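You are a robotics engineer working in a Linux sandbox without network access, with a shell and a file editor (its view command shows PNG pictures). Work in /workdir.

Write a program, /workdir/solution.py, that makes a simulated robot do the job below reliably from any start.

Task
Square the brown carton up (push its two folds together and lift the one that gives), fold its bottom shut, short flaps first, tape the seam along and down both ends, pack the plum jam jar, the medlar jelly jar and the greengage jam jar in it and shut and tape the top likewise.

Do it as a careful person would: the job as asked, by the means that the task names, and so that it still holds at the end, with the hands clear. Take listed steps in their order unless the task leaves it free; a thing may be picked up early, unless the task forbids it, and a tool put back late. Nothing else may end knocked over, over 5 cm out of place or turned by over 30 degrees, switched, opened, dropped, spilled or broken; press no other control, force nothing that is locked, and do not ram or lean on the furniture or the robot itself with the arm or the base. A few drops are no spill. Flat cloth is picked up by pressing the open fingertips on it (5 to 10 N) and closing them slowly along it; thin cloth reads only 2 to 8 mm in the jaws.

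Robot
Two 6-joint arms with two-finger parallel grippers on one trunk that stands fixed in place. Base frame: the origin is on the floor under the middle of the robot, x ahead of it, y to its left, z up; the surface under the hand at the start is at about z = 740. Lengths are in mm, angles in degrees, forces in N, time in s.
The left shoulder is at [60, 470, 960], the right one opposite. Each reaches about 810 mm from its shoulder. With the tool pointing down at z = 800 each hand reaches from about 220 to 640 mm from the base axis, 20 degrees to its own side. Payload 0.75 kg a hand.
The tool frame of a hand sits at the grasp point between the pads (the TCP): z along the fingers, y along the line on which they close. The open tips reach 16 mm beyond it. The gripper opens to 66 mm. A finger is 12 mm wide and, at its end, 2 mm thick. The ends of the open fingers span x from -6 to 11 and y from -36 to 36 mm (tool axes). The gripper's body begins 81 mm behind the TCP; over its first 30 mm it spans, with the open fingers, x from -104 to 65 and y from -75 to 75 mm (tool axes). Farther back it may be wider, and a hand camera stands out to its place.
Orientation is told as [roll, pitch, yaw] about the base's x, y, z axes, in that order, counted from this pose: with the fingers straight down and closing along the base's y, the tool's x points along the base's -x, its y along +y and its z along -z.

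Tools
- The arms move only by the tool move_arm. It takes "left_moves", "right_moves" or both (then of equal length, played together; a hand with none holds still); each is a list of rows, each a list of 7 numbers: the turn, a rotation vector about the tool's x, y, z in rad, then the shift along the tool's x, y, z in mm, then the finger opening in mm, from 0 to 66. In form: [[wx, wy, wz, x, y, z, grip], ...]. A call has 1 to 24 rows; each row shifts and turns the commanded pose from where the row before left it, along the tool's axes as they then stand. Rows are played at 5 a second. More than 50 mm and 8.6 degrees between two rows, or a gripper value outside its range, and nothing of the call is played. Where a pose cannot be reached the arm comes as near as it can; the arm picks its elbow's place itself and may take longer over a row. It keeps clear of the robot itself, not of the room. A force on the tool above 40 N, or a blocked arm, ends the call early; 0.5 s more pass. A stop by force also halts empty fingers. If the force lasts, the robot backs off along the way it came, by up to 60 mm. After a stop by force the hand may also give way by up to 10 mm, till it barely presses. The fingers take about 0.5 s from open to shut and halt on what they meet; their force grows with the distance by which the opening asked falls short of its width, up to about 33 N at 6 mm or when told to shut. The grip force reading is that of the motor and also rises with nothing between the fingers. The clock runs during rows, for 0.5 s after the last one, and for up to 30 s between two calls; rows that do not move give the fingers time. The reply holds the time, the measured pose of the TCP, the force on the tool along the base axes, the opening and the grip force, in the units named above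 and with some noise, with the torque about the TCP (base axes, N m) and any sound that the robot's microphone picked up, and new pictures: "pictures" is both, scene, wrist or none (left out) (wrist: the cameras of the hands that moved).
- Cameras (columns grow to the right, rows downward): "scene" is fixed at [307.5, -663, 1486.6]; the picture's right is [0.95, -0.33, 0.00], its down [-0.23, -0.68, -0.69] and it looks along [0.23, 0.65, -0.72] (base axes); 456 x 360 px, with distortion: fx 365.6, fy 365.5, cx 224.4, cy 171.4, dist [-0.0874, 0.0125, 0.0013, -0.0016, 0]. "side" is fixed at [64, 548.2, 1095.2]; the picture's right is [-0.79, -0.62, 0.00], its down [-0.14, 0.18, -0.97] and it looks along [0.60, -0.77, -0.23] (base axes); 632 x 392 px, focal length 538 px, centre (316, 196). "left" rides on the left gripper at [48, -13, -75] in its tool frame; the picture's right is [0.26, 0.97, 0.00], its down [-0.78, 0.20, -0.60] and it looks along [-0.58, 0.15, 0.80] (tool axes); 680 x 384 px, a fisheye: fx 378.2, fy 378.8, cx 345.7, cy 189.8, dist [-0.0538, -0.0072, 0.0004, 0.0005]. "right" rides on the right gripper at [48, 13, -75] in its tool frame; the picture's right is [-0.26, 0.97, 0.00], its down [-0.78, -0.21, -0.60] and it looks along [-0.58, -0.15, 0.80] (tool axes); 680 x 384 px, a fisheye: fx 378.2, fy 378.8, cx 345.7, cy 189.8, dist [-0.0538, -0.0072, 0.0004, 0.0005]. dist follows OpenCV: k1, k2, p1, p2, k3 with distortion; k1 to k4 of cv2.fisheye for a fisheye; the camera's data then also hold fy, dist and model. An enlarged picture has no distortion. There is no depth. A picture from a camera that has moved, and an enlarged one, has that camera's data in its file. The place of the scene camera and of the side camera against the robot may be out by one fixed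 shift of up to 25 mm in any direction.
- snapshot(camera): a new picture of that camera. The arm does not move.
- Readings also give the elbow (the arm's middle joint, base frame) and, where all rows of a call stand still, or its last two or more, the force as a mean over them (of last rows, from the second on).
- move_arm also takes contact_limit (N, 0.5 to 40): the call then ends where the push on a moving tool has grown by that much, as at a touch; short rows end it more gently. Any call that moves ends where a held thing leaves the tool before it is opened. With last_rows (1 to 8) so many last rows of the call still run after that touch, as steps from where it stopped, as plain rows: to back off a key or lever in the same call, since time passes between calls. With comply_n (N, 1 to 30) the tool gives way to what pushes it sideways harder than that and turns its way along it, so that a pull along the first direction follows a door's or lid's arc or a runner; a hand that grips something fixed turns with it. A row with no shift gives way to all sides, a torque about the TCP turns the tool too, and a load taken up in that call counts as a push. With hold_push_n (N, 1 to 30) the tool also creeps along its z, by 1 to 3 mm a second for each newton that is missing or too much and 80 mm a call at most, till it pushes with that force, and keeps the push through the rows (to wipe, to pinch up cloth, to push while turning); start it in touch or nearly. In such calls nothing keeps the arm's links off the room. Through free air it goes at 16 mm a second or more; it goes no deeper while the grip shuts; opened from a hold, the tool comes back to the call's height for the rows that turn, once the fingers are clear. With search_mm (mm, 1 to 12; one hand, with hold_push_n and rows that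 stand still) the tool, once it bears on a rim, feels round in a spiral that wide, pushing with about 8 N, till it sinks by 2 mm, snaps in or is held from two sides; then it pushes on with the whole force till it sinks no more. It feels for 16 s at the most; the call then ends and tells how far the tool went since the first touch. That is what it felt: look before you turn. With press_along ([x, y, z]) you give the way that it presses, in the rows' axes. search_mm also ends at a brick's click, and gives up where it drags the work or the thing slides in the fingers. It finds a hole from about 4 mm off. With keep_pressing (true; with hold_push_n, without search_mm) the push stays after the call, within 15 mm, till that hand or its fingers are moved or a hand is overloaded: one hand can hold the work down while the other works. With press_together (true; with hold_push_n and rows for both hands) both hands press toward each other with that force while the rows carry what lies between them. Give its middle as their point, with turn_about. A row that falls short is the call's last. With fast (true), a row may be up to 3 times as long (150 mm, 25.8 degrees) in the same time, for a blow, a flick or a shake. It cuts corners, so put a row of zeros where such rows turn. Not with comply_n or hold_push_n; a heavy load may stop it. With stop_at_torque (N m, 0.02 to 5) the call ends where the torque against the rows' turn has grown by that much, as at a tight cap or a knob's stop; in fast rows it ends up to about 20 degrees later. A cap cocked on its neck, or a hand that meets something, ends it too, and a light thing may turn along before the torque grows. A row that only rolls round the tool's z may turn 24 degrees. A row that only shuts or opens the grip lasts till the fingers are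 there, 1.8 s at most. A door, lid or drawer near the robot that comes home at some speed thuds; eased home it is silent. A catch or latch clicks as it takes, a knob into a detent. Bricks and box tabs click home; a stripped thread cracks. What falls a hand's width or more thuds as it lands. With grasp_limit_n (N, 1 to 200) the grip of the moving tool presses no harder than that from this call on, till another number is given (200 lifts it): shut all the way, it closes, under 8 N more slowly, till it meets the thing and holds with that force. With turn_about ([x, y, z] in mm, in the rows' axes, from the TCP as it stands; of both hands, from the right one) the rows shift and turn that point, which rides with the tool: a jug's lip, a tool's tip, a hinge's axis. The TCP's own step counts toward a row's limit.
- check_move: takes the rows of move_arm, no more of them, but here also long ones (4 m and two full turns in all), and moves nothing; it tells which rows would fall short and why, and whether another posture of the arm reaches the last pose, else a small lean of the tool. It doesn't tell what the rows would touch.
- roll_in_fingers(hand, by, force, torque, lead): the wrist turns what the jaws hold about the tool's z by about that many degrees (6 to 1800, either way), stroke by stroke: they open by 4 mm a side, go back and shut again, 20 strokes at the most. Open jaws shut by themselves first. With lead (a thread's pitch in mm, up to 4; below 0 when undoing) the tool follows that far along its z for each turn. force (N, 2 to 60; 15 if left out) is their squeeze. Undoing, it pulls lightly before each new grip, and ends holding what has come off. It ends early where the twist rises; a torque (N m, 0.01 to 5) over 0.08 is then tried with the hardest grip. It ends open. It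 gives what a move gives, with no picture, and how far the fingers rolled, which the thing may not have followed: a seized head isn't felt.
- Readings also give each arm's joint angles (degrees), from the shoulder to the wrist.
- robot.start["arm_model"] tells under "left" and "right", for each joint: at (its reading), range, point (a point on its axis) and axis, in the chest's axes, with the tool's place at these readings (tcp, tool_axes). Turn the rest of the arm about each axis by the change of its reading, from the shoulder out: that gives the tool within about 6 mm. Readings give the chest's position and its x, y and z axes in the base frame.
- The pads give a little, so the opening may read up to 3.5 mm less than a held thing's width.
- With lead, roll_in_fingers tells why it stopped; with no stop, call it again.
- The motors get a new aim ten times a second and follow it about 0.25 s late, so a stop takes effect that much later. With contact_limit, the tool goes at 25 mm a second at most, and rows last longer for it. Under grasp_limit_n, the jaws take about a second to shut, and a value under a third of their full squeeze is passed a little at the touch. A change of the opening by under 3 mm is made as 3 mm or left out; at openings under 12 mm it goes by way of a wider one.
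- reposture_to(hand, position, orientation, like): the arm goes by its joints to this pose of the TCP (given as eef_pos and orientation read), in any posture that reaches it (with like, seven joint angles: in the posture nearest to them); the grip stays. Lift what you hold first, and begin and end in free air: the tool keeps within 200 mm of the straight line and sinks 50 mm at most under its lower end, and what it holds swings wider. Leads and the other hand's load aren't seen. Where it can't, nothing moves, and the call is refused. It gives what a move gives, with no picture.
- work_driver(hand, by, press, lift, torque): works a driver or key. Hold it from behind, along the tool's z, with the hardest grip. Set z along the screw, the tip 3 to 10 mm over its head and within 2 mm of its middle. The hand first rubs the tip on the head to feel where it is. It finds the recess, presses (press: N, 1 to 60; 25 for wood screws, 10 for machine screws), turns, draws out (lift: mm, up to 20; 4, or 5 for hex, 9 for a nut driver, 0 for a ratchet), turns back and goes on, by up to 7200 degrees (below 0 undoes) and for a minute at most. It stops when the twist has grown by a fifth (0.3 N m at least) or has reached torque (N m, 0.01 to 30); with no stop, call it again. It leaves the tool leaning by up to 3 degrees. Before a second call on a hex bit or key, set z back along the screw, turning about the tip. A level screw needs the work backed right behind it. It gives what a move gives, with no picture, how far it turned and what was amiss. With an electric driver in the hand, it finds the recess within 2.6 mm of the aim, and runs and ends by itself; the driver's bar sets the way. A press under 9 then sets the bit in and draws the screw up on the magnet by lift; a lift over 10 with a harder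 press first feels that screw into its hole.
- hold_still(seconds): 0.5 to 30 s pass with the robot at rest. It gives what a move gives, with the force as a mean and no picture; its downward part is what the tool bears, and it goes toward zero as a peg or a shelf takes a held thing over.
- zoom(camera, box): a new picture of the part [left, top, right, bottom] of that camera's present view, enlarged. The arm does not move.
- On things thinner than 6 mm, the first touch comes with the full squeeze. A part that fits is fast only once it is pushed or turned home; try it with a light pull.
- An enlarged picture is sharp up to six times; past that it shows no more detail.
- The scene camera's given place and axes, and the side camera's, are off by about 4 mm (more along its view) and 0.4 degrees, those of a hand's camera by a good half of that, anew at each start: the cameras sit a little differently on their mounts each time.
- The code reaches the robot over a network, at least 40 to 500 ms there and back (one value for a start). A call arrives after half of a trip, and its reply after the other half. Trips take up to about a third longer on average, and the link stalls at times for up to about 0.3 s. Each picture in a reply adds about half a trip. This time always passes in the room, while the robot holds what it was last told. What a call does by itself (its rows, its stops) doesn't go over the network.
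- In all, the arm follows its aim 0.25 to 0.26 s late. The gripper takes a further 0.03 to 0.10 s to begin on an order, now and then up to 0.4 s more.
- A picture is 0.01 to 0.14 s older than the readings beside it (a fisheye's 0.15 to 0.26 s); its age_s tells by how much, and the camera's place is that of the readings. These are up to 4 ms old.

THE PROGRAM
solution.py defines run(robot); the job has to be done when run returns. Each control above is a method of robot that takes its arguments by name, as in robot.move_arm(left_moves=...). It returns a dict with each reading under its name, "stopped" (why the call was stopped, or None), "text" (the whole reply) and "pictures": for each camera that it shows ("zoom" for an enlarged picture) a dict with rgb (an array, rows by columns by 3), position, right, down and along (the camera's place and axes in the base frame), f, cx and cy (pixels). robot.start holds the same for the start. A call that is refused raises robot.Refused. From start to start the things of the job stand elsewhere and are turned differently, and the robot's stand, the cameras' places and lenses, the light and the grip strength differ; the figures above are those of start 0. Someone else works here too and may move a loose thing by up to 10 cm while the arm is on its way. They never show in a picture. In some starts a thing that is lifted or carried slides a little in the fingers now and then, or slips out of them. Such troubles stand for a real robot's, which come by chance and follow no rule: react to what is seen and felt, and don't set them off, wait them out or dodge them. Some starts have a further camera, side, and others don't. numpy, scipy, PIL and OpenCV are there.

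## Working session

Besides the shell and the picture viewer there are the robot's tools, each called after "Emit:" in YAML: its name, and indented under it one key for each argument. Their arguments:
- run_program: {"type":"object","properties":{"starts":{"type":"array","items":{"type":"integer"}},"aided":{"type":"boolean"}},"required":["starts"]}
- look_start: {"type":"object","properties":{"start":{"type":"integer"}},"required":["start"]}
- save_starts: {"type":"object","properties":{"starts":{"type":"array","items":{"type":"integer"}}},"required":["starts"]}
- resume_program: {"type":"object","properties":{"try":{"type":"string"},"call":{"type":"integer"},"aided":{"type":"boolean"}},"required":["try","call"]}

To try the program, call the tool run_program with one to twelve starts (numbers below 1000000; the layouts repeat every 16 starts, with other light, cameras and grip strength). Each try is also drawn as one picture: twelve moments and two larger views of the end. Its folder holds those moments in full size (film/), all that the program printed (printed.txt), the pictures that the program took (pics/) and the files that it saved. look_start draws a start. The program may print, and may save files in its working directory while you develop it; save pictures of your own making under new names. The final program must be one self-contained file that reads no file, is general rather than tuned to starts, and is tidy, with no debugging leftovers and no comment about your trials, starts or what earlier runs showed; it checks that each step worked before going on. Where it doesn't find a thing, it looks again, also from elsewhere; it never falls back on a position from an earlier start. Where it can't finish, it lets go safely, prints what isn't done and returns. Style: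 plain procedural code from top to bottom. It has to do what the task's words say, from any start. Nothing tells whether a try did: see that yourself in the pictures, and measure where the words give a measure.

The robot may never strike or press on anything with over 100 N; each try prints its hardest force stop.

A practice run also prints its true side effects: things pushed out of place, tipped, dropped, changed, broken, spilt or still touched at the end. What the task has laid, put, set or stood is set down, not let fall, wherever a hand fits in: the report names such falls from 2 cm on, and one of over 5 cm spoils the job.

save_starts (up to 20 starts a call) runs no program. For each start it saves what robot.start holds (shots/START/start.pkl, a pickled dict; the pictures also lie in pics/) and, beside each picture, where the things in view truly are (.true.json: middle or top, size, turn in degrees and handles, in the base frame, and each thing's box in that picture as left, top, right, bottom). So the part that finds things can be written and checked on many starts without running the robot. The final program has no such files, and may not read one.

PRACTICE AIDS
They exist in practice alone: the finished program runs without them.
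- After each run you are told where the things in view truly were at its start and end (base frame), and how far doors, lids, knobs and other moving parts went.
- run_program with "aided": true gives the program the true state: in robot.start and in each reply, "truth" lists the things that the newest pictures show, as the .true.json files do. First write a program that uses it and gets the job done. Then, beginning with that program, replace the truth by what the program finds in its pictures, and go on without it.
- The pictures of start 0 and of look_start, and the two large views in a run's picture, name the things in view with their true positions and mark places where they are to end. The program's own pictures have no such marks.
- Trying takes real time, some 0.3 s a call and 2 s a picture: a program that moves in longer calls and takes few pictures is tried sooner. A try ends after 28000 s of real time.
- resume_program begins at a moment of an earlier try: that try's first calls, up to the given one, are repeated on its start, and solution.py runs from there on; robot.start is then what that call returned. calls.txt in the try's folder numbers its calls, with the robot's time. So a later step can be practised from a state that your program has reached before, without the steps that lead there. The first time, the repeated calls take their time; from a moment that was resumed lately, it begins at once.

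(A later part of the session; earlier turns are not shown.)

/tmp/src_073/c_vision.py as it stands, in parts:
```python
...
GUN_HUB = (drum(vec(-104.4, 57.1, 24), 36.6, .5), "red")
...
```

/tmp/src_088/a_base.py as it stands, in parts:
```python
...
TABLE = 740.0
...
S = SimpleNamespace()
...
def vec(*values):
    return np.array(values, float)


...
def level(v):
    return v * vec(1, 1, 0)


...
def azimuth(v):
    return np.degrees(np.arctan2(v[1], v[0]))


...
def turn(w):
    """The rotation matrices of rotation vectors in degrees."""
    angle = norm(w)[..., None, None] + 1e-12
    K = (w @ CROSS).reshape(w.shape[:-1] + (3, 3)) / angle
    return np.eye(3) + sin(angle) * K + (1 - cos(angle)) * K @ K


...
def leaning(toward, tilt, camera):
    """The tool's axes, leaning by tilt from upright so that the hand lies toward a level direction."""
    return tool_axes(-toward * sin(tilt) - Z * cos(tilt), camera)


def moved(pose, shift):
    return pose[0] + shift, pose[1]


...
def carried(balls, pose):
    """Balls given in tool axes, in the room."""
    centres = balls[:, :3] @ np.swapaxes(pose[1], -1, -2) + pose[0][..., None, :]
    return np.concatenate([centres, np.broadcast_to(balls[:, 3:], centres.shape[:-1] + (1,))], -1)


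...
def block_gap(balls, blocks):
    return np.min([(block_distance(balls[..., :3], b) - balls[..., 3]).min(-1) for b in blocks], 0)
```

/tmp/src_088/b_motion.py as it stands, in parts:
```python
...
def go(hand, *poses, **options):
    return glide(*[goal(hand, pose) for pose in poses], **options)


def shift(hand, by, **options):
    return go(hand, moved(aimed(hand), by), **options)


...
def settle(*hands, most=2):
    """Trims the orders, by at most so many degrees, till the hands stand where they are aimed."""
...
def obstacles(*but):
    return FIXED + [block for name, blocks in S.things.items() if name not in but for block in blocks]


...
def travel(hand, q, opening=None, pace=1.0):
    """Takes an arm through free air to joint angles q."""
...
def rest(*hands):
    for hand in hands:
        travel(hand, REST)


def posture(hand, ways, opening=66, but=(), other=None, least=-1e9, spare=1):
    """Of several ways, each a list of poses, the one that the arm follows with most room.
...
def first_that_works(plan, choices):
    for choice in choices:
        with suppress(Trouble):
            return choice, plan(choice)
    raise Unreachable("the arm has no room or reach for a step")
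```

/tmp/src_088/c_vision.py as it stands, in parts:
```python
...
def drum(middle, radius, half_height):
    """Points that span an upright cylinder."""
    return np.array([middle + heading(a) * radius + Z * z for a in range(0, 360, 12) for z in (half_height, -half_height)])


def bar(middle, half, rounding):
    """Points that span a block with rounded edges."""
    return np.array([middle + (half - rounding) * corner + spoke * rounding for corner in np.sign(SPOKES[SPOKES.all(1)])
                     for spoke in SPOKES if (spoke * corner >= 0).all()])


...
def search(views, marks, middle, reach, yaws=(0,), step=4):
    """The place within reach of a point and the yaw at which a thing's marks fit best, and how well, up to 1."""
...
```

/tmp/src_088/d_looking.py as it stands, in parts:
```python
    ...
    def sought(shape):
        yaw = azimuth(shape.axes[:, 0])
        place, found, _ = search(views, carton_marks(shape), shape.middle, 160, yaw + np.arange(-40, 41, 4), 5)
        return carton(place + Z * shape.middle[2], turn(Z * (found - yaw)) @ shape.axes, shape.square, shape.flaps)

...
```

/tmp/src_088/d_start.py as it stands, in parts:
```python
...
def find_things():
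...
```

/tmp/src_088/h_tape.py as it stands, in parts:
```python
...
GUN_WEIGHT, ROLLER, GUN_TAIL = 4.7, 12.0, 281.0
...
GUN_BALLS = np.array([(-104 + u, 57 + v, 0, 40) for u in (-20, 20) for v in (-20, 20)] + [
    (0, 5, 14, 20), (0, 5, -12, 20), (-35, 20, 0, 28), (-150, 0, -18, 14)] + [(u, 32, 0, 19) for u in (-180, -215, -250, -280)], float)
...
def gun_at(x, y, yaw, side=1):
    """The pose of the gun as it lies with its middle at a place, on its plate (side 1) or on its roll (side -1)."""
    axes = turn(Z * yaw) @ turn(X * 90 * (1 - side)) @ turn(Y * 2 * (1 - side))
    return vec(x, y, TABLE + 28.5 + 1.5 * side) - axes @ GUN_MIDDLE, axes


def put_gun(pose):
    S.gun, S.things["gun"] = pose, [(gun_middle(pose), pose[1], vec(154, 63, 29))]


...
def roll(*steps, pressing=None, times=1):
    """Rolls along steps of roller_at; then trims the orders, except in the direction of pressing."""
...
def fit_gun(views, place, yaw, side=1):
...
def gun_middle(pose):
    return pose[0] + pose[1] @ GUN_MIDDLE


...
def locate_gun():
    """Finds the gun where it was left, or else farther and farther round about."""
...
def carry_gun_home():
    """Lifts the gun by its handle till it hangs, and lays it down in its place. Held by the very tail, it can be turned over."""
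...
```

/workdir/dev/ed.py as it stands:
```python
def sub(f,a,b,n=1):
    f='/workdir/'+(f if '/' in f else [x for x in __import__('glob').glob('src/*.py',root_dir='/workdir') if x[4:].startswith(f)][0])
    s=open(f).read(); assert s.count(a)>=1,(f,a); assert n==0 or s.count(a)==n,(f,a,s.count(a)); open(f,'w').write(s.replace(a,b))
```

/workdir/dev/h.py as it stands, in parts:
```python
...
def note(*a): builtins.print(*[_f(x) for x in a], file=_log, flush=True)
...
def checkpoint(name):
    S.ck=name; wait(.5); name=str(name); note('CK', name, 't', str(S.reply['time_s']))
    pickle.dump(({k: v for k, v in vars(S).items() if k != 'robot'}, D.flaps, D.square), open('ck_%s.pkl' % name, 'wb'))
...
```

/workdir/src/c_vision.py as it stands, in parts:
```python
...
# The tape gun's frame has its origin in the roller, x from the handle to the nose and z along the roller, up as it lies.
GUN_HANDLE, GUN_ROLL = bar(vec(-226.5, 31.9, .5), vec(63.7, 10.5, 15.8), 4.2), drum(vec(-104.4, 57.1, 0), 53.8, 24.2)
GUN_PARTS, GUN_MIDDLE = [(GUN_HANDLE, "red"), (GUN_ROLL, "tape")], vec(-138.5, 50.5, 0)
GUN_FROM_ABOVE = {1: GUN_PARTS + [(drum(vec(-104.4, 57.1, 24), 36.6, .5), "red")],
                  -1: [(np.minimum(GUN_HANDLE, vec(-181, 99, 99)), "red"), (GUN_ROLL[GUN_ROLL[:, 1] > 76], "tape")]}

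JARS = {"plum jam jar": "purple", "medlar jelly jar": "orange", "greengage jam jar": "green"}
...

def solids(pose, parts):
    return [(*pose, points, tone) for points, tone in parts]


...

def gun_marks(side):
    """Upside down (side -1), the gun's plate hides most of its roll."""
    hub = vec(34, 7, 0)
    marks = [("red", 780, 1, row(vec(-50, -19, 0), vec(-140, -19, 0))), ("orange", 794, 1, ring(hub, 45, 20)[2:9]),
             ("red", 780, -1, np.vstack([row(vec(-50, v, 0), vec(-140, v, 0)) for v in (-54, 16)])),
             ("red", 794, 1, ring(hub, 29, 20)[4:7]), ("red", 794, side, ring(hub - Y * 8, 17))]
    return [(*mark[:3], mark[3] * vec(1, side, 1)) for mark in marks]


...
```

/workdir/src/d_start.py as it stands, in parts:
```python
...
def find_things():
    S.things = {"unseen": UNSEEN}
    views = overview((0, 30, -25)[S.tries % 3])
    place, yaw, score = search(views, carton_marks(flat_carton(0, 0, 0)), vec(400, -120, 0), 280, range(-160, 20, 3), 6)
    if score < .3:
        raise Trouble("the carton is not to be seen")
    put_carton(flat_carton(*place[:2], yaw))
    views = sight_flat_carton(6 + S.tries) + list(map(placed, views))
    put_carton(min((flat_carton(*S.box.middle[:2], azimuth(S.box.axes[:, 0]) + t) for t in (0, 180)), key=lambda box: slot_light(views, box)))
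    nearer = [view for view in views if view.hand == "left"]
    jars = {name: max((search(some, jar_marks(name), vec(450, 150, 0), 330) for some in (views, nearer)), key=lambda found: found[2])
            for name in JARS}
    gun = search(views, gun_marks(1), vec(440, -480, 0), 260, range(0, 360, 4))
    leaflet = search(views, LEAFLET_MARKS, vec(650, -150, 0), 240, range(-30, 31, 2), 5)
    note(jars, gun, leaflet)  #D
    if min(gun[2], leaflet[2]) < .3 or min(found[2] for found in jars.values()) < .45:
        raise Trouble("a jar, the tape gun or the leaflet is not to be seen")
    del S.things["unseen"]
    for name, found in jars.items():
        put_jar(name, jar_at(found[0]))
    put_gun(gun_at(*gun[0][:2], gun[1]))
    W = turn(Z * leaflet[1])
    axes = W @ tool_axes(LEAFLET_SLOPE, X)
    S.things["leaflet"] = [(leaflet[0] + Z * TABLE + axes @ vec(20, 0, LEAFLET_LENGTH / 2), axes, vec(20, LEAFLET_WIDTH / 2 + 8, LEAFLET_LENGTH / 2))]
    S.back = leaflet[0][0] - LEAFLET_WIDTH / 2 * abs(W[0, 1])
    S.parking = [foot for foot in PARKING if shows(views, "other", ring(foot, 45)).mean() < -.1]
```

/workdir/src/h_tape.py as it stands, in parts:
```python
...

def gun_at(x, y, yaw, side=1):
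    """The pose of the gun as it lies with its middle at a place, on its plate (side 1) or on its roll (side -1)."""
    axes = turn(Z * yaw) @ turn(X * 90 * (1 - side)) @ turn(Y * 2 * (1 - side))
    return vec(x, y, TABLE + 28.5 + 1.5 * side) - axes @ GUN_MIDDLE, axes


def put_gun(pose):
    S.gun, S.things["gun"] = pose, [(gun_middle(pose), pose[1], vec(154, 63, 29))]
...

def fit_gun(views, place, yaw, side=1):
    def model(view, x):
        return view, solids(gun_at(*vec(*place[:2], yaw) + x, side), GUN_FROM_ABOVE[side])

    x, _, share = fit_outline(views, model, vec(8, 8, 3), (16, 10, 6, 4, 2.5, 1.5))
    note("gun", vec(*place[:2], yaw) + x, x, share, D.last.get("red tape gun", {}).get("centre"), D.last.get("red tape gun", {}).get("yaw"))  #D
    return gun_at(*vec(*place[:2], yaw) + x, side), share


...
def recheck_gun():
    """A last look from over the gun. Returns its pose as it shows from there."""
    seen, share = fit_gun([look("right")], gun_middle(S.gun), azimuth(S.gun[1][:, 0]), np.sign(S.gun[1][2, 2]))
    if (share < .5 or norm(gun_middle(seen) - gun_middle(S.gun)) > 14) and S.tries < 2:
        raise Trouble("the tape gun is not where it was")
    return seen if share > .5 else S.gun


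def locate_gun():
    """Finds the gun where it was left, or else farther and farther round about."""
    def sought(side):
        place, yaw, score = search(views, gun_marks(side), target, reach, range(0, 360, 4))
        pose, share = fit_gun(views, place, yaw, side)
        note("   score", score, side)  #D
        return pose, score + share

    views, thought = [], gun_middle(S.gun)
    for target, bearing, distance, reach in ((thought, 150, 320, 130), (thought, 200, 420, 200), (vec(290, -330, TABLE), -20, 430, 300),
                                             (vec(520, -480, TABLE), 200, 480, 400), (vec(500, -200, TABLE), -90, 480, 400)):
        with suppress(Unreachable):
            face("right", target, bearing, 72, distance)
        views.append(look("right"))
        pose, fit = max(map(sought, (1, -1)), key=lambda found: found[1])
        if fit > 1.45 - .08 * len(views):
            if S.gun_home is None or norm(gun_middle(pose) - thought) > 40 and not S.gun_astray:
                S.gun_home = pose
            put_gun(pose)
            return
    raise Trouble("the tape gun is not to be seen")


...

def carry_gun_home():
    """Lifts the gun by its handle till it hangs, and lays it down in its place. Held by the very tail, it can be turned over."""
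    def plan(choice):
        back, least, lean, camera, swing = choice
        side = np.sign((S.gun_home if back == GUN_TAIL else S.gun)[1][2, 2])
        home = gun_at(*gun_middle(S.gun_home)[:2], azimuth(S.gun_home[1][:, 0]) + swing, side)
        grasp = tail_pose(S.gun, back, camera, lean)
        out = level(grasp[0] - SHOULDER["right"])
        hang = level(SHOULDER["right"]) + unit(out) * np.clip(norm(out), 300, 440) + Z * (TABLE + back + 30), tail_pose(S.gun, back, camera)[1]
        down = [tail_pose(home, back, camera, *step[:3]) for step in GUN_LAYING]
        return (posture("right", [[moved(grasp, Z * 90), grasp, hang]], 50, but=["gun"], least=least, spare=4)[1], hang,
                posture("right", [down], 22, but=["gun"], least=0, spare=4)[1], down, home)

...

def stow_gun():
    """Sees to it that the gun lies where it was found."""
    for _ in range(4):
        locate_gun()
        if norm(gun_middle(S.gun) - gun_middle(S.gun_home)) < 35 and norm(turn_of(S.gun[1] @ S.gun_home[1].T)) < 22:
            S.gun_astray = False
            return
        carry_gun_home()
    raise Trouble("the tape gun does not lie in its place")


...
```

```bash
cd /workdir; cat src/b_motion.py
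```

```text
# ---------------------------------------------------------------- readings

def read_pose(reply, hand):
    """The TCP's pose as the motors tell it."""
    R = Rotation.from_euler("xyz", reply[hand + "_orientation"], degrees=True).as_matrix() @ TOOL_DOWN
    return np.array(reply[hand + "_eef_pos"], float), R


def read_joints(reply, hand):
    coarse = np.delete(np.array(reply[hand + "_joint angles"], float), 2)
    fine = ideal_joints(hand, *read_pose(reply, hand), flip_of(coarse))[0]
    return np.r_[np.clip(fine[:3], coarse[:3] - .05, coarse[:3] + .05), coarse[3:]]


def take(reply):
    S.reply = reply
    S.joints = {hand: read_joints(reply, hand) for hand in HANDS}
    return reply


def where(hand):
    return true_pose(hand, S.joints[hand])


def aimed(hand):
    return true_pose(hand, S.aim[hand])


def lag(hand):
    """How far the fingertips are from where they are told to be."""
    return where(hand)[0] - aimed(hand)[0]


def width(hand):
    return S.reply[hand + "_gripper_width"]


def wait(seconds):
    take(S.robot.hold_still(seconds=seconds))


# ---------------------------------------------------------------- moving

JOINT_FRICTION, JOINT_STIFFNESS = vec(.1, .55, .45, .28, .22, .17), vec(1.25, 4.6, 4, 1.2, 1.2, .2)
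NOTHING, NOWHERE = np.zeros((0, 4)), np.zeros((1, 4))
FULL_GRIP = 200
HELD_WIDTHS = {"carton": (1.4, 5), "tape gun": (17, 28), "jar": (42, 54)}


def strain(hand, q, force, point):
    """How far the joints must be ordered on to exert a force at a point given in tool axes."""
    p, R = true_pose(hand, q + np.eye(7, 6) * .1)
    places = p + R @ point
    return (places[:6] - places[6]) @ force / np.radians(.1) / 1000 / JOINT_STIFFNESS


def command_for(hand, q):
    """The order that brings the joints to q in spite of their friction, their sag and what they bear."""
    S.lead[hand] = np.clip(S.lead[hand] + (q - S.aim[hand]) / .2, -1, 1)
    S.aim[hand] = q
    sag = vec(0, .7 * sin(q[1] + 11) + .9 * sin(q[1] + q[2]) - .35, .45 * sin(q[1] + q[2]), 0, 0, 0)
    if S.weight[hand]:
        sag -= strain(hand, q, Z * S.weight[hand], S.load[hand][:, :3].mean(0))
    return q + S.lead[hand] * JOINT_FRICTION + S.trim[hand] - sag + strain(hand, q, S.push[hand], S.point[hand])


def start_afresh(hand):
    """Takes the place where the arm stands as its aim."""
    S.aim[hand], S.command[hand] = S.joints[hand], links(hand, S.joints[hand])[:2]
    S.lead[hand], S.trim[hand], S.push[hand], S.unsure[hand] = np.zeros(6), np.zeros(6), STILL, True


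def reposture(hand, q):
    tcp, R = links(hand, q)[:2]
    angles = Rotation.from_matrix(R @ TOOL_DOWN).as_euler("xyz", degrees=True)
    take(S.robot.reposture_to(hand=hand, position=tcp.tolist(), orientation=angles.tolist(), like=np.insert(q, 2, 0).tolist()))
    S.aim[hand], S.command[hand], S.unsure[hand] = q, (tcp, R), False


def play(track, **options):
    """Plays a track: for each row, by hand, joint angles, an opening and a push. Tells whether it ran to its end."""
    rows = {hand: [] for hand in track[0]}
    for step in track:
        old = dict(S.command)
        for hand, (q, S.opening[hand], S.push[hand]) in step.items():
            S.command[hand] = links(hand, command_for(hand, q))[:2]
        parts = int(max(max(norm(S.command[h][0] - old[h][0]) / 49, norm(turn_of(S.command[h][1] @ old[h][1].T)) / 8.4)
                        for h in step)) + 1
        for hand in step:
            poses = [between(old[hand], S.command[hand], k / parts) for k in range(parts + 1)]
            rows[hand] += [[*np.radians(turn_of(a[1].T @ b[1])).tolist(), *((b[0] - a[0]) @ a[1]).tolist(), float(S.opening[hand])]
                           for a, b in zip(poses, poses[1:])]
    count = len(next(iter(rows.values())))
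    for part in np.array_split(np.arange(count), (count + 23) // 24):
        reply = take(S.robot.move_arm(**{h + "_moves": [r[i] for i in part] for h, r in rows.items()}, **options))
        stopped = reply["stopped"] or "out of reach" in reply["text"]
        if stopped:
            note("STOP", reply["stopped"] or [t for t in reply["text"].split("\n") if "out of reach" in t])  #D
            for hand in HANDS if reply["stopped"] else rows:
                start_afresh(hand)
        for hand in rows:
            if S.weight[hand] and (width(hand) < HELD_WIDTHS[S.held[hand]][0] / 2 or "left the tool" in str(stopped)):
                S.weight[hand] = 0
                raise Trouble("the %s has slipped out of the fingers" % S.held[hand])
        if stopped:
            return False
    return True


def goal(hand, pose=None, opening=None, push=None):
    """A waypoint: a hand's pose, opening and the force that it exerts. What is left out stays."""
    return {hand: (pose, opening, push)}


def glide(*waypoints, speed=20, spin=5, **options):
    """Moves the fingertips along straight lines. speed and spin are the most mm and degrees of a row."""
    hands = [h for h in HANDS if any(h in w for w in waypoints)]
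    now, track = {h: (aimed(h), S.opening[h], S.push[h]) for h in hands}, []
    for waypoint in waypoints:
        then = {h: [old if new is None else new for old, new in zip(now[h], waypoint.get(h, now[h]))] for h in hands}
        count = int(max(max(norm(then[h][0][0] - now[h][0][0]) / speed, norm(then[h][2] - now[h][2]) / 2.5,
                            norm(turn_of(then[h][0][1] @ now[h][0][1].T)) / spin) for h in hands) + .99)
        for share in np.linspace(0, 1, max(count, 1) + 1)[1:]:
            found = {h: joints_for(h, between(now[h][0], then[h][0], share), flip_of(S.aim[h])) for h in hands}
            last = {h: track[-1][h][0] if track else S.aim[h] for h in hands}
            if any(room < 0 or np.abs(q - last[h]).max() > 90 for h, (q, room) in found.items()):
                note("REACH", found)  #D
                raise Trouble("a move is out of the arm's reach")
            track.append({h: (found[h][0], then[h][1], now[h][2] + (then[h][2] - now[h][2]) * share) for h in hands})
        now = then
    return play(track, **options)


def go(hand, *poses, **options):
    return glide(*[goal(hand, pose) for pose in poses], **options)


def shift(hand, by, **options):
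    return go(hand, moved(aimed(hand), by), **options)


def grip(hand, opening, **options):
    return glide(*[goal(hand, opening=opening)] * 2, **options)


def take_hold(hand, thing, squeeze=FULL_GRIP):
    grip(hand, 0, grasp_limit_n=squeeze)
    note("hold", thing, width(hand), lag(hand))  #D
    if not HELD_WIDTHS[thing][0] < width(hand) < HELD_WIDTHS[thing][1]:
        raise Trouble("the fingers have missed the %s" % thing)
    S.held[hand] = thing


def let_go(hand, opening):
    S.held[hand], S.load[hand], S.weight[hand], S.point[hand] = None, NOTHING, 0, STILL
    grip(hand, opening)


def touch_down(*hands):
    """Lowers the fingertips till they bear on something. Returns the heights at which they do."""
    for _ in range(9):
        sinking = [h for h in hands if lag(h)[2] + S.reply[h + "_ft_force"][2] < 16]
        if sinking:
            glide({h: (moved(aimed(h), -Z * 2.5), None, None) for h in sinking})
    note("touch", *[(where(h)[0][2], lag(h)[2], S.reply[h + "_ft_force"][2]) for h in hands])  #D
    return {h: where(h)[0][2] for h in hands}


def correct(hand, most, gain=.9, way=None):
    """Trims a hand's orders by what it falls short of its aim, but not the way it pushes. Returns that, in mm."""
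    p, R = where(hand)
    way = S.push[hand] / (norm(S.push[hand]) + 1e-9) if way is None else way
    off = lag(hand) + (R - aimed(hand)[1]) @ S.point[hand]
    short = S.aim[hand] - joints_for(hand, (p - way * (off @ way), R), flip_of(S.aim[hand]))[0]
    off = norm(off - way * (off @ way))
    if off > 1.5:
        S.trim[hand] = np.clip(S.trim[hand] + short * gain, -most, most)
        S.lead[hand] = np.clip(S.lead[hand] + short / .1, -1, 1)
    return off


def settle(*hands, most=2):
    """Trims the orders, by at most so many degrees, till the hands stand where they are aimed."""
    for _ in range(3):
        off = [goal(h) for h in hands if correct(h, most) > 1.5]
        if not off:
            return
        glide(*[dict(item for waypoint in off for item in waypoint.items())] * 2)


def slacken(*hands):
    for hand in hands:
        S.trim[hand] = np.zeros(6)


def force_through(*waypoints, **options):
    """Moves along waypoints against a load, trimming the orders at each."""
    for waypoint in waypoints:
        if not glide(waypoint, **options):
            raise Trouble("a hand is blocked")
        for hand in waypoint:
            correct(hand, vec(7, 3, 3, 4, 6, 4), .7)


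# ---------------------------------------------------------------- finding a way

FIXED = [DECK, (vec(0, 0, TABLE - 50), np.eye(3), vec(2000, 2000, 50)), (vec(-220, 0, 1200), np.eye(3), vec(80, 150, 400))] + [
    (p - Z * 60, np.eye(3), vec(60, 80, 80)) for p in SHOULDER.values()]
PACE = vec(6, 5, 6, 9, 8, 12)
REST = vec(10, -25, 85, 0, 95, 10)


def obstacles(*but):
    return FIXED + [block for name, blocks in S.things.items() if name not in but for block in blocks]


def clearance(hand, q, opening, blocks, other=None):
    """The gap between an arm at q and the blocks or the other arm."""
    balls = arm_balls(hand, q, opening)
    other = arm_balls(OTHER[hand], S.aim[OTHER[hand]], S.opening[OTHER[hand]]) if other is None else other
    return np.minimum(block_gap(balls, blocks), ball_gap(balls, other) - 12)


def joint_line(a, b, pace=PACE):
    return np.linspace(a, b, int(np.abs((b - a) / pace).max()) + 2)[1:]


def find_way(hand, end, opening):
    """Corners of a free path of the joints, found by growing two random trees toward each other."""
    blocks, start = obstacles(), S.aim[hand]
    ends = np.array([start, end])
    snug = np.minimum(clearance(hand, ends, opening, blocks), 22) - 2

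    def free(a, b):
        q = joint_line(a, b, PACE / 4)
        away = np.abs((q[:, None] - ends) / PACE).max(-1)
        return (clearance(hand, q, opening, blocks) > np.minimum((snug + 4 * away).min(1), 20)).all()

    trees, random = [[[start]], [[end]]], np.random.default_rng(1)
    way = [start, end] if free(start, end) else None
    for attempt in range(1500):
        if way:
            break
        mine, theirs = trees[attempt % 2], trees[1 - attempt % 2]
        middle = start + (end - start) * random.random()
        target = middle + (REST - middle) * random.random() * vec(1, 1, 1, .3, .3, .3) + random.normal(size=6) * PACE * 3
        branch = min(mine, key=lambda b: norm((b[-1] - target) / PACE))
        new = joint_line(branch[-1], np.clip(target, JOINT_LOW + 4, JOINT_HIGH - 4), PACE * random.uniform(1, 6))[0]
        if abs(new[4]) > 12 and free(branch[-1], new):
            mine.append(branch + [new])
            other = min(theirs, key=lambda b: norm((b[-1] - new) / PACE))
            if free(new, other[-1]):
                way = (mine[-1] + other[::-1])[::1 if attempt % 2 == 0 else -1]
    if not way:
        raise Trouble("no free way for the %s arm" % hand)
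    corners = [0]
    while corners[-1] < len(way) - 1:
        here = corners[-1]
        corners.append(next(k for k in range(len(way) - 1, here, -1) if k == here + 1 or free(way[here], way[k])))
    return [way[k] for k in corners]


def travel(hand, q, opening=None, pace=1.0):
    """Takes an arm through free air to joint angles q."""
    opening = S.opening[hand] if opening is None else opening
    for _ in range(2):
        if S.unsure[hand]:
            reposture(hand, S.joints[hand])
        S.trim[hand] = np.zeros(6)
        corners = find_way(hand, q, max(opening, S.opening[hand]))
        steps = np.vstack([joint_line(a, b, PACE * pace) for a, b in zip(corners, corners[1:])])
        steps = steps[np.abs(steps[:, 4]) > min(6, abs(q[4]) - .1)]
        flips = np.flatnonzero(np.diff(np.sign(np.r_[S.aim[hand][4], steps[:, 4]])))
        for k, part in enumerate(np.split(steps, flips)):
            if k:
                reposture(hand, part[0])
            if len(part) and not play([{hand: (step, opening, STILL)} for step in part]):
                break
        else:
            return
    raise Trouble("the %s arm was stopped on its way" % hand)


def rest(*hands):
    for hand in hands:
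        travel(hand, REST)


def posture(hand, ways, opening=66, but=(), other=None, least=-1e9, spare=1):
    """Of several ways, each a list of poses, the one that the arm follows with most room.

    Returns its number and the joint angles at its first pose. least is the gap that it has to keep,
    spare the degrees to the joints' limits.
    """
    best, blocks = (-1e9, None, None), [b for b in obstacles(*but) if b is not FIXED[1]]
    for number, poses in enumerate(ways):
        for flip in (1, -1):
            q, room = map(np.array, zip(*[joints_for(hand, pose, flip) for pose in poses]))
            if room.min() < spare or np.abs(np.diff(q, axis=0)).max(initial=0) > 100:
                continue
            gap = clearance(hand, q, opening, blocks, other).min()
            score = min(room.min(), 15) + 2 * min(gap, 12) - .01 * np.abs(q[0] - S.aim[hand]).sum()
            if gap > least and score > best[0]:
                best = score, number, q[0]
    if best[1] is None:
        raise Trouble("the %s arm cannot reach" % hand)
    best[0] > 25 or note("posture", hand, *best)  #D
    return best[1:]


def first_that_works(plan, choices):
    for choice in choices:
        with suppress(Trouble):
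            return choice, plan(choice)
    raise Unreachable("the arm has no room or reach for a step")
```

```bash
cd /workdir; grep -n -A8 "^def leaning\|^def carried\|^def block_gap\|^def tool_axes" src/a_base.py; python3 - <<'E'
exec(open('/workdir/dev/ed.py').read())
sub('c_','''GUN_HANDLE, GUN_ROLL = bar(vec(-226.5, 31.9, .5), vec(63.7, 10.5, 15.8), 4.2), drum(vec(-104.4, 57.1, 0), 53.8, 24.2)
GUN_PARTS, GUN_MIDDLE = [(GUN_HANDLE, "red"), (GUN_ROLL, "tape")], vec(-138.5, 50.5, 0)
GUN_FROM_ABOVE = {1: GUN_PARTS + [(drum(vec(-104.4, 57.1, 24), 36.6, .5), "red")],
                  -1: [(np.minimum(GUN_HANDLE, vec(-181, 99, 99)), "red"), (GUN_ROLL[GUN_ROLL[:, 1] > 76], "tape")]}
''','''GUN_HUB, GUN_MIDDLE = vec(-104.4, 57.1, 0), vec(-138.5, 50.5, 0)
GUN_HANDLE, GUN_ROLL = bar(vec(-226.5, 31.9, .5), vec(63.7, 10.5, 15.8), 4.2), drum(GUN_HUB, 53.8, 24.2)
GUN_PARTS = [(GUN_HANDLE, "red"), (GUN_ROLL, "tape")]

# How the gun can come to rest: its turns about its own x and about the level, and the height of its middle.
ON_PLATE, ON_ROLL, *ON_EDGE = GUN_RESTS = (0, 0, 30), (180, -4, 27), (-90, 49.3, 84), (-90, -21.3, 47.6)
GUN_FROM_ABOVE = {ON_PLATE: GUN_PARTS + [(drum(GUN_HUB + Z * 24, 36.6, .5), "red")],
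                  ON_ROLL: [(np.minimum(GUN_HANDLE, vec(-181, 99, 99)), "red"), (GUN_ROLL[GUN_ROLL[:, 1] > 76], "tape")]}
''')
sub('c_','''def solids(pose, parts):''','''def gun_at(x, y, yaw, lie=ON_PLATE):
    """The pose of the gun as it rests with its middle over a place."""
    axes = turn(Z * yaw) @ turn(Y * lie[1]) @ turn(X * lie[0])
    return vec(x, y, TABLE + lie[2]) - axes @ GUN_MIDDLE, axes


def lie_of(gun):
    return max(GUN_RESTS, key=lambda lie: gun_at(0, 0, 0, lie)[1][2] @ gun[1][2])


def solids(pose, parts):''')
sub('c_','''def gun_marks(side):
    """Upside down (side -1), the gun's plate hides most of its roll."""
    hub = vec(34, 7, 0)
''','''def edge_marks(lie):
    """On edge, the gun shows the back of its roll and the side of its handle."""
    origin, axes = gun_at(0, 0, 0, lie)
    spots = [("red", origin + axes @ vec(u, 25, 0), 9, 38) for u in (-205, -260)] + [("orange", origin + axes @ GUN_HUB + vec(18, 0, 48), 16, 52)]
    return [(tone, spot[2], sign, level(spot) + np.array([(u, v * aside, 0) for u in (-10, 0, 10) for v in (-1, 1)]))
            for tone, spot, inside, outside in spots for sign, aside in ((1, inside), (-1, outside))]


def gun_marks(lie):
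    """Upside down, the gun's plate hides most of its roll."""
    hub, side = level(GUN_HUB - GUN_MIDDLE), 1 if lie == ON_PLATE else -1
''')
sub('d_start','gun_marks(1)','gun_marks(ON_PLATE)')
sub('h_','''def gun_at(x, y, yaw, side=1):
    """The pose of the gun as it lies with its middle at a place, on its plate (side 1) or on its roll (side -1)."""
    axes = turn(Z * yaw) @ turn(X * 90 * (1 - side)) @ turn(Y * 2 * (1 - side))
    return vec(x, y, TABLE + 28.5 + 1.5 * side) - axes @ GUN_MIDDLE, axes


''','')
sub('h_','''def fit_gun(views, place, yaw, side=1):
    def model(view, x):
        return view, solids(gun_at(*vec(*place[:2], yaw) + x, side), GUN_FROM_ABOVE[side])
''','''def fit_gun(views, place, yaw, lie):
    def model(view, x):
        return view, solids(gun_at(*vec(*place[:2], yaw) + x, lie), GUN_FROM_ABOVE.get(lie, GUN_PARTS))
''')
sub('h_','return gun_at(*vec(*place[:2], yaw) + x, side), share','return gun_at(*vec(*place[:2], yaw) + x, lie), share')
sub('h_','azimuth(S.gun[1][:, 0]), np.sign(S.gun[1][2, 2]))','azimuth(S.gun[1][:, 0]), lie_of(S.gun))')
sub('h_','''    def sought(side):
        place, yaw, score = search(views, gun_marks(side), target, reach, range(0, 360, 4))
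        pose, share = fit_gun(views, place, yaw, side)
        note("   score", score, side)  #D
''','''    def sought(lie):
        place, yaw, score = search(views, (edge_marks if lie in ON_EDGE else gun_marks)(lie), target, reach, range(0, 360, 4))
        pose, share = fit_gun(views, place, yaw, lie)
        note("   score", score, lie)  #D
''')
sub('h_','max(map(sought, (1, -1)), key','max(map(sought, GUN_RESTS if S.gun_astray else (ON_PLATE, ON_ROLL)), key')
sub('h_','''        side = np.sign((S.gun_home if back == GUN_TAIL else S.gun)[1][2, 2])
        home = gun_at(*gun_middle(S.gun_home)[:2], azimuth(S.gun_home[1][:, 0]) + swing, side)
''','''        lie = lie_of(S.gun_home if back == GUN_TAIL else S.gun)
        home = gun_at(*gun_middle(S.gun_home)[:2], azimuth(S.gun_home[1][:, 0]) + swing, lie)
''')
sub('h_','''def stow_gun():
    """Sees to it that the gun lies where it was found."""
    for _ in range(4):''','''def tip_gun_over():
    """Nudges a gun that stands on edge over to a side where it has room, its plate's side by choice."""
    def room(way):
        return min(block_gap(carried(GUN_BALLS, moved(S.gun, way * 80 + Z * 40)), obstacles("gun")), 10)

    def stroke(way, lean, camera):
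        return [(top + way * s + Z * z, leaning(-way, lean, way * camera)) for s, z in ((-70, 50), (-50, 0), (35, -8))]

    top, across = S.gun[0] + S.gun[1] @ GUN_HUB + Z * 36, S.gun[1][:, 2]
    rest("left")
    choices = product(sorted((-across, across), key=room, reverse=True), (35, 15, 55), (1, -1))
    choice, (_, q) = first_that_works(lambda choice: posture("right", [stroke(*choice)], 0, but=["gun"], least=0, spare=4), choices)
    note("tip", *choice, room(-across), room(across))  #D
    travel("right", q, 0)
    go("right", stroke(*choice)[1])
    settle("right")
    go("right", stroke(*choice)[2], speed=6)
    shift("right", Z * 90 - choice[0] * 60)
    put_gun(gun_at(*(gun_middle(S.gun) + choice[0] * 70)[:2], azimuth(S.gun[1][:, 0])))


def stow_gun():
    """Sees to it that the gun lies where it was found."""
    for _ in range(5):''')
sub('h_','''        carry_gun_home()
    raise''','''        if lie_of(S.gun) in ON_EDGE:
            tip_gun_over()
        else:
            carry_gun_home()
    raise''')
E
cat > dev/x36.py <<'E'
def experiment():
    find_things(); locate_gun(); checkpoint('a')
E
python3 dev/mk.py yt,x36
```

```text
86:def tool_axes(z, x):
87-    """The tool's axes with the fingers along z and the camera as nearly toward x as can be."""
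88-    z = unit(z)
89-    x = unit(x - z * (x @ z))
90-    return np.column_stack([x, np.cross(z, x), z])
91-
92-
93:def leaning(toward, tilt, camera):
94-    """The tool's axes, leaning by tilt from upright so that the hand lies toward a level direction."""
95-    return tool_axes(-toward * sin(tilt) - Z * cos(tilt), camera)
96-
97-
98-def moved(pose, shift):
99-    return pose[0] + shift, pose[1]
100-
101-
--
181:def carried(balls, pose):
182-    """Balls given in tool axes, in the room."""
183-    centres = balls[:, :3] @ np.swapaxes(pose[1], -1, -2) + pose[0][..., None, :]
184-    return np.concatenate([centres, np.broadcast_to(balls[:, 3:], centres.shape[:-1] + (1,))], -1)
185-
186-
187-def hand_balls(hand, opening):
188-    finger = FINGER_BALLS + vec(0, opening / 2, 0, 0)
189-    return np.vstack([finger, finger * vec(1, -1, 1, 1), HAND_BALLS * vec(1, -SIDE[hand], 1, 1)])
--
206:def block_gap(balls, blocks):
207-    return np.min([(block_distance(balls[..., :3], b) - balls[..., 3]).min(-1) for b in blocks], 0)
208-
```

Emit:
run_program:
  starts: [1000,1021]
  aided: true

```text
start 1000: the program ran to its end; ended at 135 s after 62 calls; force stops 0; side effects: none; picture: runs/090_start1000/film.png
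truly, at the start (base frame, mm): brown carton middle [244.0, -193.0, 742.0], turned -90.0 degrees; plum jam jar middle [376.0, -17.0, 772.0], turned 174.0 degrees; brown carton inside top [202.0, -193.0, 813.0], turned -90.0 degrees; medlar jelly jar middle [478.0, 169.0, 772.0], turned -24.0 degrees; greengage jam jar middle [324.0, 157.0, 772.0], turned -11.0 degrees; brown carton back top flap middle [329.0, -332.0, 751.0], turned to 0.0 degrees (shut 90.0, open 0.0); brown carton front top flap middle [328.0, -192.0, 742.0], turned to 0.0 degrees (shut 90.0, open 0.0); brown carton left top flap middle [324.0, -162.0, 748.0], turned to 0.0 degrees (shut 90.0, open 0.0); brown carton back wall middle [245.0, -333.0, 751.0], turned to 178.0 degrees (shut 90.0, open 0.0); brown carton left wall middle [244.0, -163.0, 748.0], turned to 2.0 degrees (shut 90.0, open 0.0); brown carton back bottom flap middle [161.0, -333.0, 751.0], turned to 0.0 degrees (shut 90.0, open 0.0); brown carton left bottom flap middle [164.0, -163.0, 748.0], turned to 0.0 degrees (shut 90.0, open 0.0); brown carton front bottom flap middle [160.0, -193.0, 742.0], turned to 0.0 degrees (shut 90.0, open 0.0); red tape gun middle [419.0, -515.0, 769.0], turned 22.0 degrees; leaflet middle [729.0, -209.0, 873.0], turned -93.0 degrees
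truly, at the end (base frame, mm): brown carton middle [244.0, -193.0, 742.0], turned -90.0 degrees; plum jam jar middle [376.0, -17.0, 772.0], turned 174.0 degrees; brown carton inside top [202.0, -193.0, 813.0], turned -90.0 degrees; medlar jelly jar middle [478.0, 169.0, 772.0], turned -24.0 degrees; greengage jam jar middle [324.0, 157.0, 772.0], turned -11.0 degrees; red tape gun middle [419.0, -515.0, 769.0], turned 22.0 degrees; brown carton back top flap middle [329.0, -332.0, 751.0], turned to 0.0 degrees (shut 90.0, open 0.0); brown carton back wall middle [245.0, -333.0, 751.0], turned to 178.0 degrees (shut 90.0, open 0.0); brown carton back bottom flap middle [161.0, -333.0, 751.0], turned to 0.0 degrees (shut 90.0, open 0.0); brown carton front top flap middle [328.0, -192.0, 742.0], turned to 0.0 degrees (shut 90.0, open 0.0); brown carton left top flap middle [324.0, -162.0, 748.0], turned to 0.0 degrees (shut 90.0, open 0.0); brown carton left wall middle [244.0, -163.0, 748.0], turned to 2.0 degrees (shut 90.0, open 0.0); brown carton front bottom flap middle [160.0, -193.0, 742.0], turned to 0.0 degrees (shut 90.0, open 0.0); brown carton left bottom flap middle [164.0, -163.0, 748.0], turned to 0.0 degrees (shut 90.0, open 0.0)
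truly, parts that move: brown carton back top flap turns from 90 (shut) to 0 (open) degrees: 0 at the start, 0 to 0 on the way, 0 at the end; brown carton front top flap turns from 90 (shut) to 0 (open) degrees: 0 at the start, 0 to 0 on the way, 0 at the end; brown carton left top flap turns from 90 (shut) to 0 (open) degrees: 0 at the start, 0 to 0 on the way, 0 at the end; brown carton back wall turns from 90 (shut) to 0 (open) degrees: 178 at the start, 178 to 178 on the way, 178 at the end; brown carton left wall turns from 90 (shut) to 0 (open) degrees: 2 at the start, 2 to 2 on the way, 2 at the end; brown carton back bottom flap turns from 90 (shut) to 0 (open) degrees: 0 at the start, 0 to 0 on the way, 0 at the end; brown carton left bottom flap turns from 90 (shut) to 0 (open) degrees: 0 at the start, 0 to 0 on the way, 0 at the end; brown carton front bottom flap turns from 90 (shut) to 0 (open) degrees: 0 at the start, 0 to 0 on the way, 0 at the end

start 1021: the program ran to its end; ended at 130 s after 63 calls; force stops 0; side effects: none; picture: runs/090_start1021/film.png
truly, at the start (base frame, mm): brown carton middle [359.0, -215.0, 742.0], turned -6.0 degrees; plum jam jar middle [404.0, -14.0, 772.0], turned 19.0 degrees; brown carton inside top [354.0, -256.0, 813.0], turned -6.0 degrees; medlar jelly jar middle [434.0, 85.0, 772.0], turned -146.0 degrees; greengage jam jar middle [553.0, 38.0, 772.0], turned -20.0 degrees; brown carton left bottom flap middle [320.0, -291.0, 748.0], turned to 0.0 degrees (shut 90.0, open 0.0); brown carton front bottom flap middle [349.0, -298.0, 742.0], turned to 0.0 degrees (shut 90.0, open 0.0); brown carton left wall middle [329.0, -211.0, 748.0], turned to 2.0 degrees (shut 90.0, open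 0.0); brown carton back bottom flap middle [488.0, -314.0, 751.0], turned to 0.0 degrees (shut 90.0, open 0.0); brown carton back wall middle [498.0, -230.0, 751.0], turned to 178.0 degrees (shut 90.0, open 0.0); brown carton right bottom flap middle [519.0, -313.0, 744.0], turned to -0.0 degrees (shut 90.0, open 0.0); brown carton left top flap middle [338.0, -132.0, 748.0], turned to 0.0 degrees (shut 90.0, open 0.0); brown carton front top flap middle [368.0, -131.0, 742.0], turned to 0.0 degrees (shut 90.0, open 0.0); brown carton back top flap middle [507.0, -147.0, 751.0], turned to 0.0 degrees (shut 90.0, open 0.0); red tape gun middle [405.0, -503.0, 769.0], turned -7.0 degrees; leaflet middle [746.0, -266.0, 873.0], turned -80.0 degrees
truly, at the end (base frame, mm): plum jam jar middle [404.0, -14.0, 772.0], turned 19.0 degrees; brown carton inside top [354.0, -256.0, 813.0], turned -6.0 degrees; medlar jelly jar middle [434.0, 85.0, 772.0], turned -146.0 degrees; greengage jam jar middle [553.0, 38.0, 772.0], turned -20.0 degrees; red tape gun middle [405.0, -503.0, 769.0], turned -7.0 degrees; brown carton left bottom flap middle [320.0, -291.0, 748.0], turned to 0.0 degrees (shut 90.0, open 0.0); brown carton front bottom flap middle [349.0, -298.0, 742.0], turned to 0.0 degrees (shut 90.0, open 0.0); brown carton back bottom flap middle [488.0, -314.0, 751.0], turned to 0.0 degrees (shut 90.0, open 0.0); brown carton right bottom flap middle [519.0, -313.0, 744.0], turned to -0.0 degrees (shut 90.0, open 0.0); brown carton left wall middle [329.0, -211.0, 748.0], turned to 2.0 degrees (shut 90.0, open 0.0); brown carton back wall middle [498.0, -230.0, 751.0], turned to 178.0 degrees (shut 90.0, open 0.0); brown carton left top flap middle [338.0, -132.0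, 748.0], turned to 0.0 degrees (shut 90.0, open 0.0); brown carton front top flap middle [368.0, -131.0, 742.0], turned to 0.0 degrees (shut 90.0, open 0.0); brown carton back top flap middle [507.0, -147.0, 751.0], turned to 0.0 degrees (shut 90.0, open 0.0)
truly, parts that move: brown carton left bottom flap turns from 90 (shut) to 0 (open) degrees: 0 at the start, 0 to 0 on the way, 0 at the end; brown carton front bottom flap turns from 90 (shut) to 0 (open) degrees: 0 at the start, 0 to 0 on the way, 0 at the end; brown carton left wall turns from 90 (shut) to 0 (open) degrees: 2 at the start, 2 to 2 on the way, 2 at the end; brown carton back bottom flap turns from 90 (shut) to 0 (open) degrees: 0 at the start, 0 to 0 on the way, 0 at the end; brown carton back wall turns from 90 (shut) to 0 (open) degrees: 178 at the start, 178 to 178 on the way, 178 at the end; brown carton right bottom flap turns from 90 (shut) to 0 (open) degrees: -0 at the start, -0 to -0 on the way, -0 at the end; brown carton left top flap turns from 90 (shut) to 0 (open) degrees: 0 at the start, 0 to 0 on the way, 0 at the end; brown carton front top flap turns from 90 (shut) to 0 (open) degrees: 0 at the start, 0 to 0 on the way, 0 at the end
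```

```bash
cd /workdir; sed -n '845,866p' runs/088_start1021/calls.txt | cut -c1-150; echo; sed -n '915,932p' runs/088_start1021/calls.txt | cut -c1-150; echo;  cat runs/088_start1021/printed.txt | head -5; sed -n '545,570p' runs/084_start1000/calls.txt | cut -c1-150; ls runs/088_start1021/pics | sed -n '/^8[2-9].*png/p' | tr '\n' ' ';  ls runs/084_start1000/pics | sed -n '/^[45][0-9][0-9].*png/p' | tr '\n' ' '
```

```text
845 1415.3 s move_arm
846 1418.4 s move_arm
847 1419.5 s move_arm
848 1420.7 s hold_still
849 1420.9 s snapshot
850 1424.6 s move_arm
851 1425.5 s move_arm
852 1426.6 s move_arm
853 1429.3 s move_arm
854 1430.6 s move_arm
855 1433.2 s move_arm
856 1434.2 s reposture_to
857 1437.1 s move_arm
858 1438.0 s reposture_to
859 1441.9 s move_arm
860 1444.8 s move_arm
861 1448.4 s move_arm
862 1449.5 s hold_still
863 1449.7 s snapshot
864 1451.0 s hold_still
865 1451.2 s snapshot
866 1453.5 s move_arm

915 1538.9 s move_arm
916 1541.9 s move_arm
917 1545.5 s move_arm
918 1546.6 s hold_still
919 1546.8 s snapshot
920 1548.1 s hold_still
921 1548.3 s snapshot
922 1550.5 s move_arm
923 1551.7 s hold_still
924 1551.9 s snapshot
925 1553.7 s move_arm
926 1554.9 s hold_still
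927 1555.0 s snapshot
928 1558.6 s move_arm
929 1559.8 s hold_still
930 1559.9 s snapshot
931 1563.3 s move_arm
932 1564.5 s hold_still

Trouble: the tape gun has slipped out of the fingers.
Trouble: the tape gun is not to be seen.
Trouble: the tape gun is not to be seen.
Trouble: the tape gun is not to be seen.
Trouble: the tape gun is not to be seen.
545 1064.4 s hold_still
546 1064.8 s snapshot
547 1068.4 s move_arm
548 1069.8 s hold_still
549 1070.2 s snapshot
550 1073.7 s move_arm
551 1075.1 s hold_still
552 1075.5 s snapshot
553 1078.4 s move_arm
554 1079.7 s move_arm
555 1082.0 s move_arm
556 1083.3 s move_arm
557 1086.4 s move_arm
558 1090.0 s move_arm
559 1094.7 s move_arm
560 1098.1 s move_arm
561 1101.9 s move_arm
562 1103.3 s hold_still
563 1103.7 s snapshot
564 1105.4 s hold_still
565 1105.8 s snapshot
566 1109.3 s move_arm
567 1110.8 s hold_still
568 1111.2 s snapshot
569 1113.4 s move_arm
570 1114.9 s hold_still
845_left.png 867_right.png 890_left.png 892_right.png 895_right.png 899_right.png 412_right.png 434_left.png 436_right.png 439_right.png 446_left.png 448_right.png 474_left.png 476_right.png 480_right.png 501_left.png 503_right.png 506_right.png 511_right.png 533_right.png 536_right.png 541_right.png 567_right.png 570_right.png 574_right.png 577_right.png 580_right.png 592_left.png 594_right.png 597_right.png 
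```

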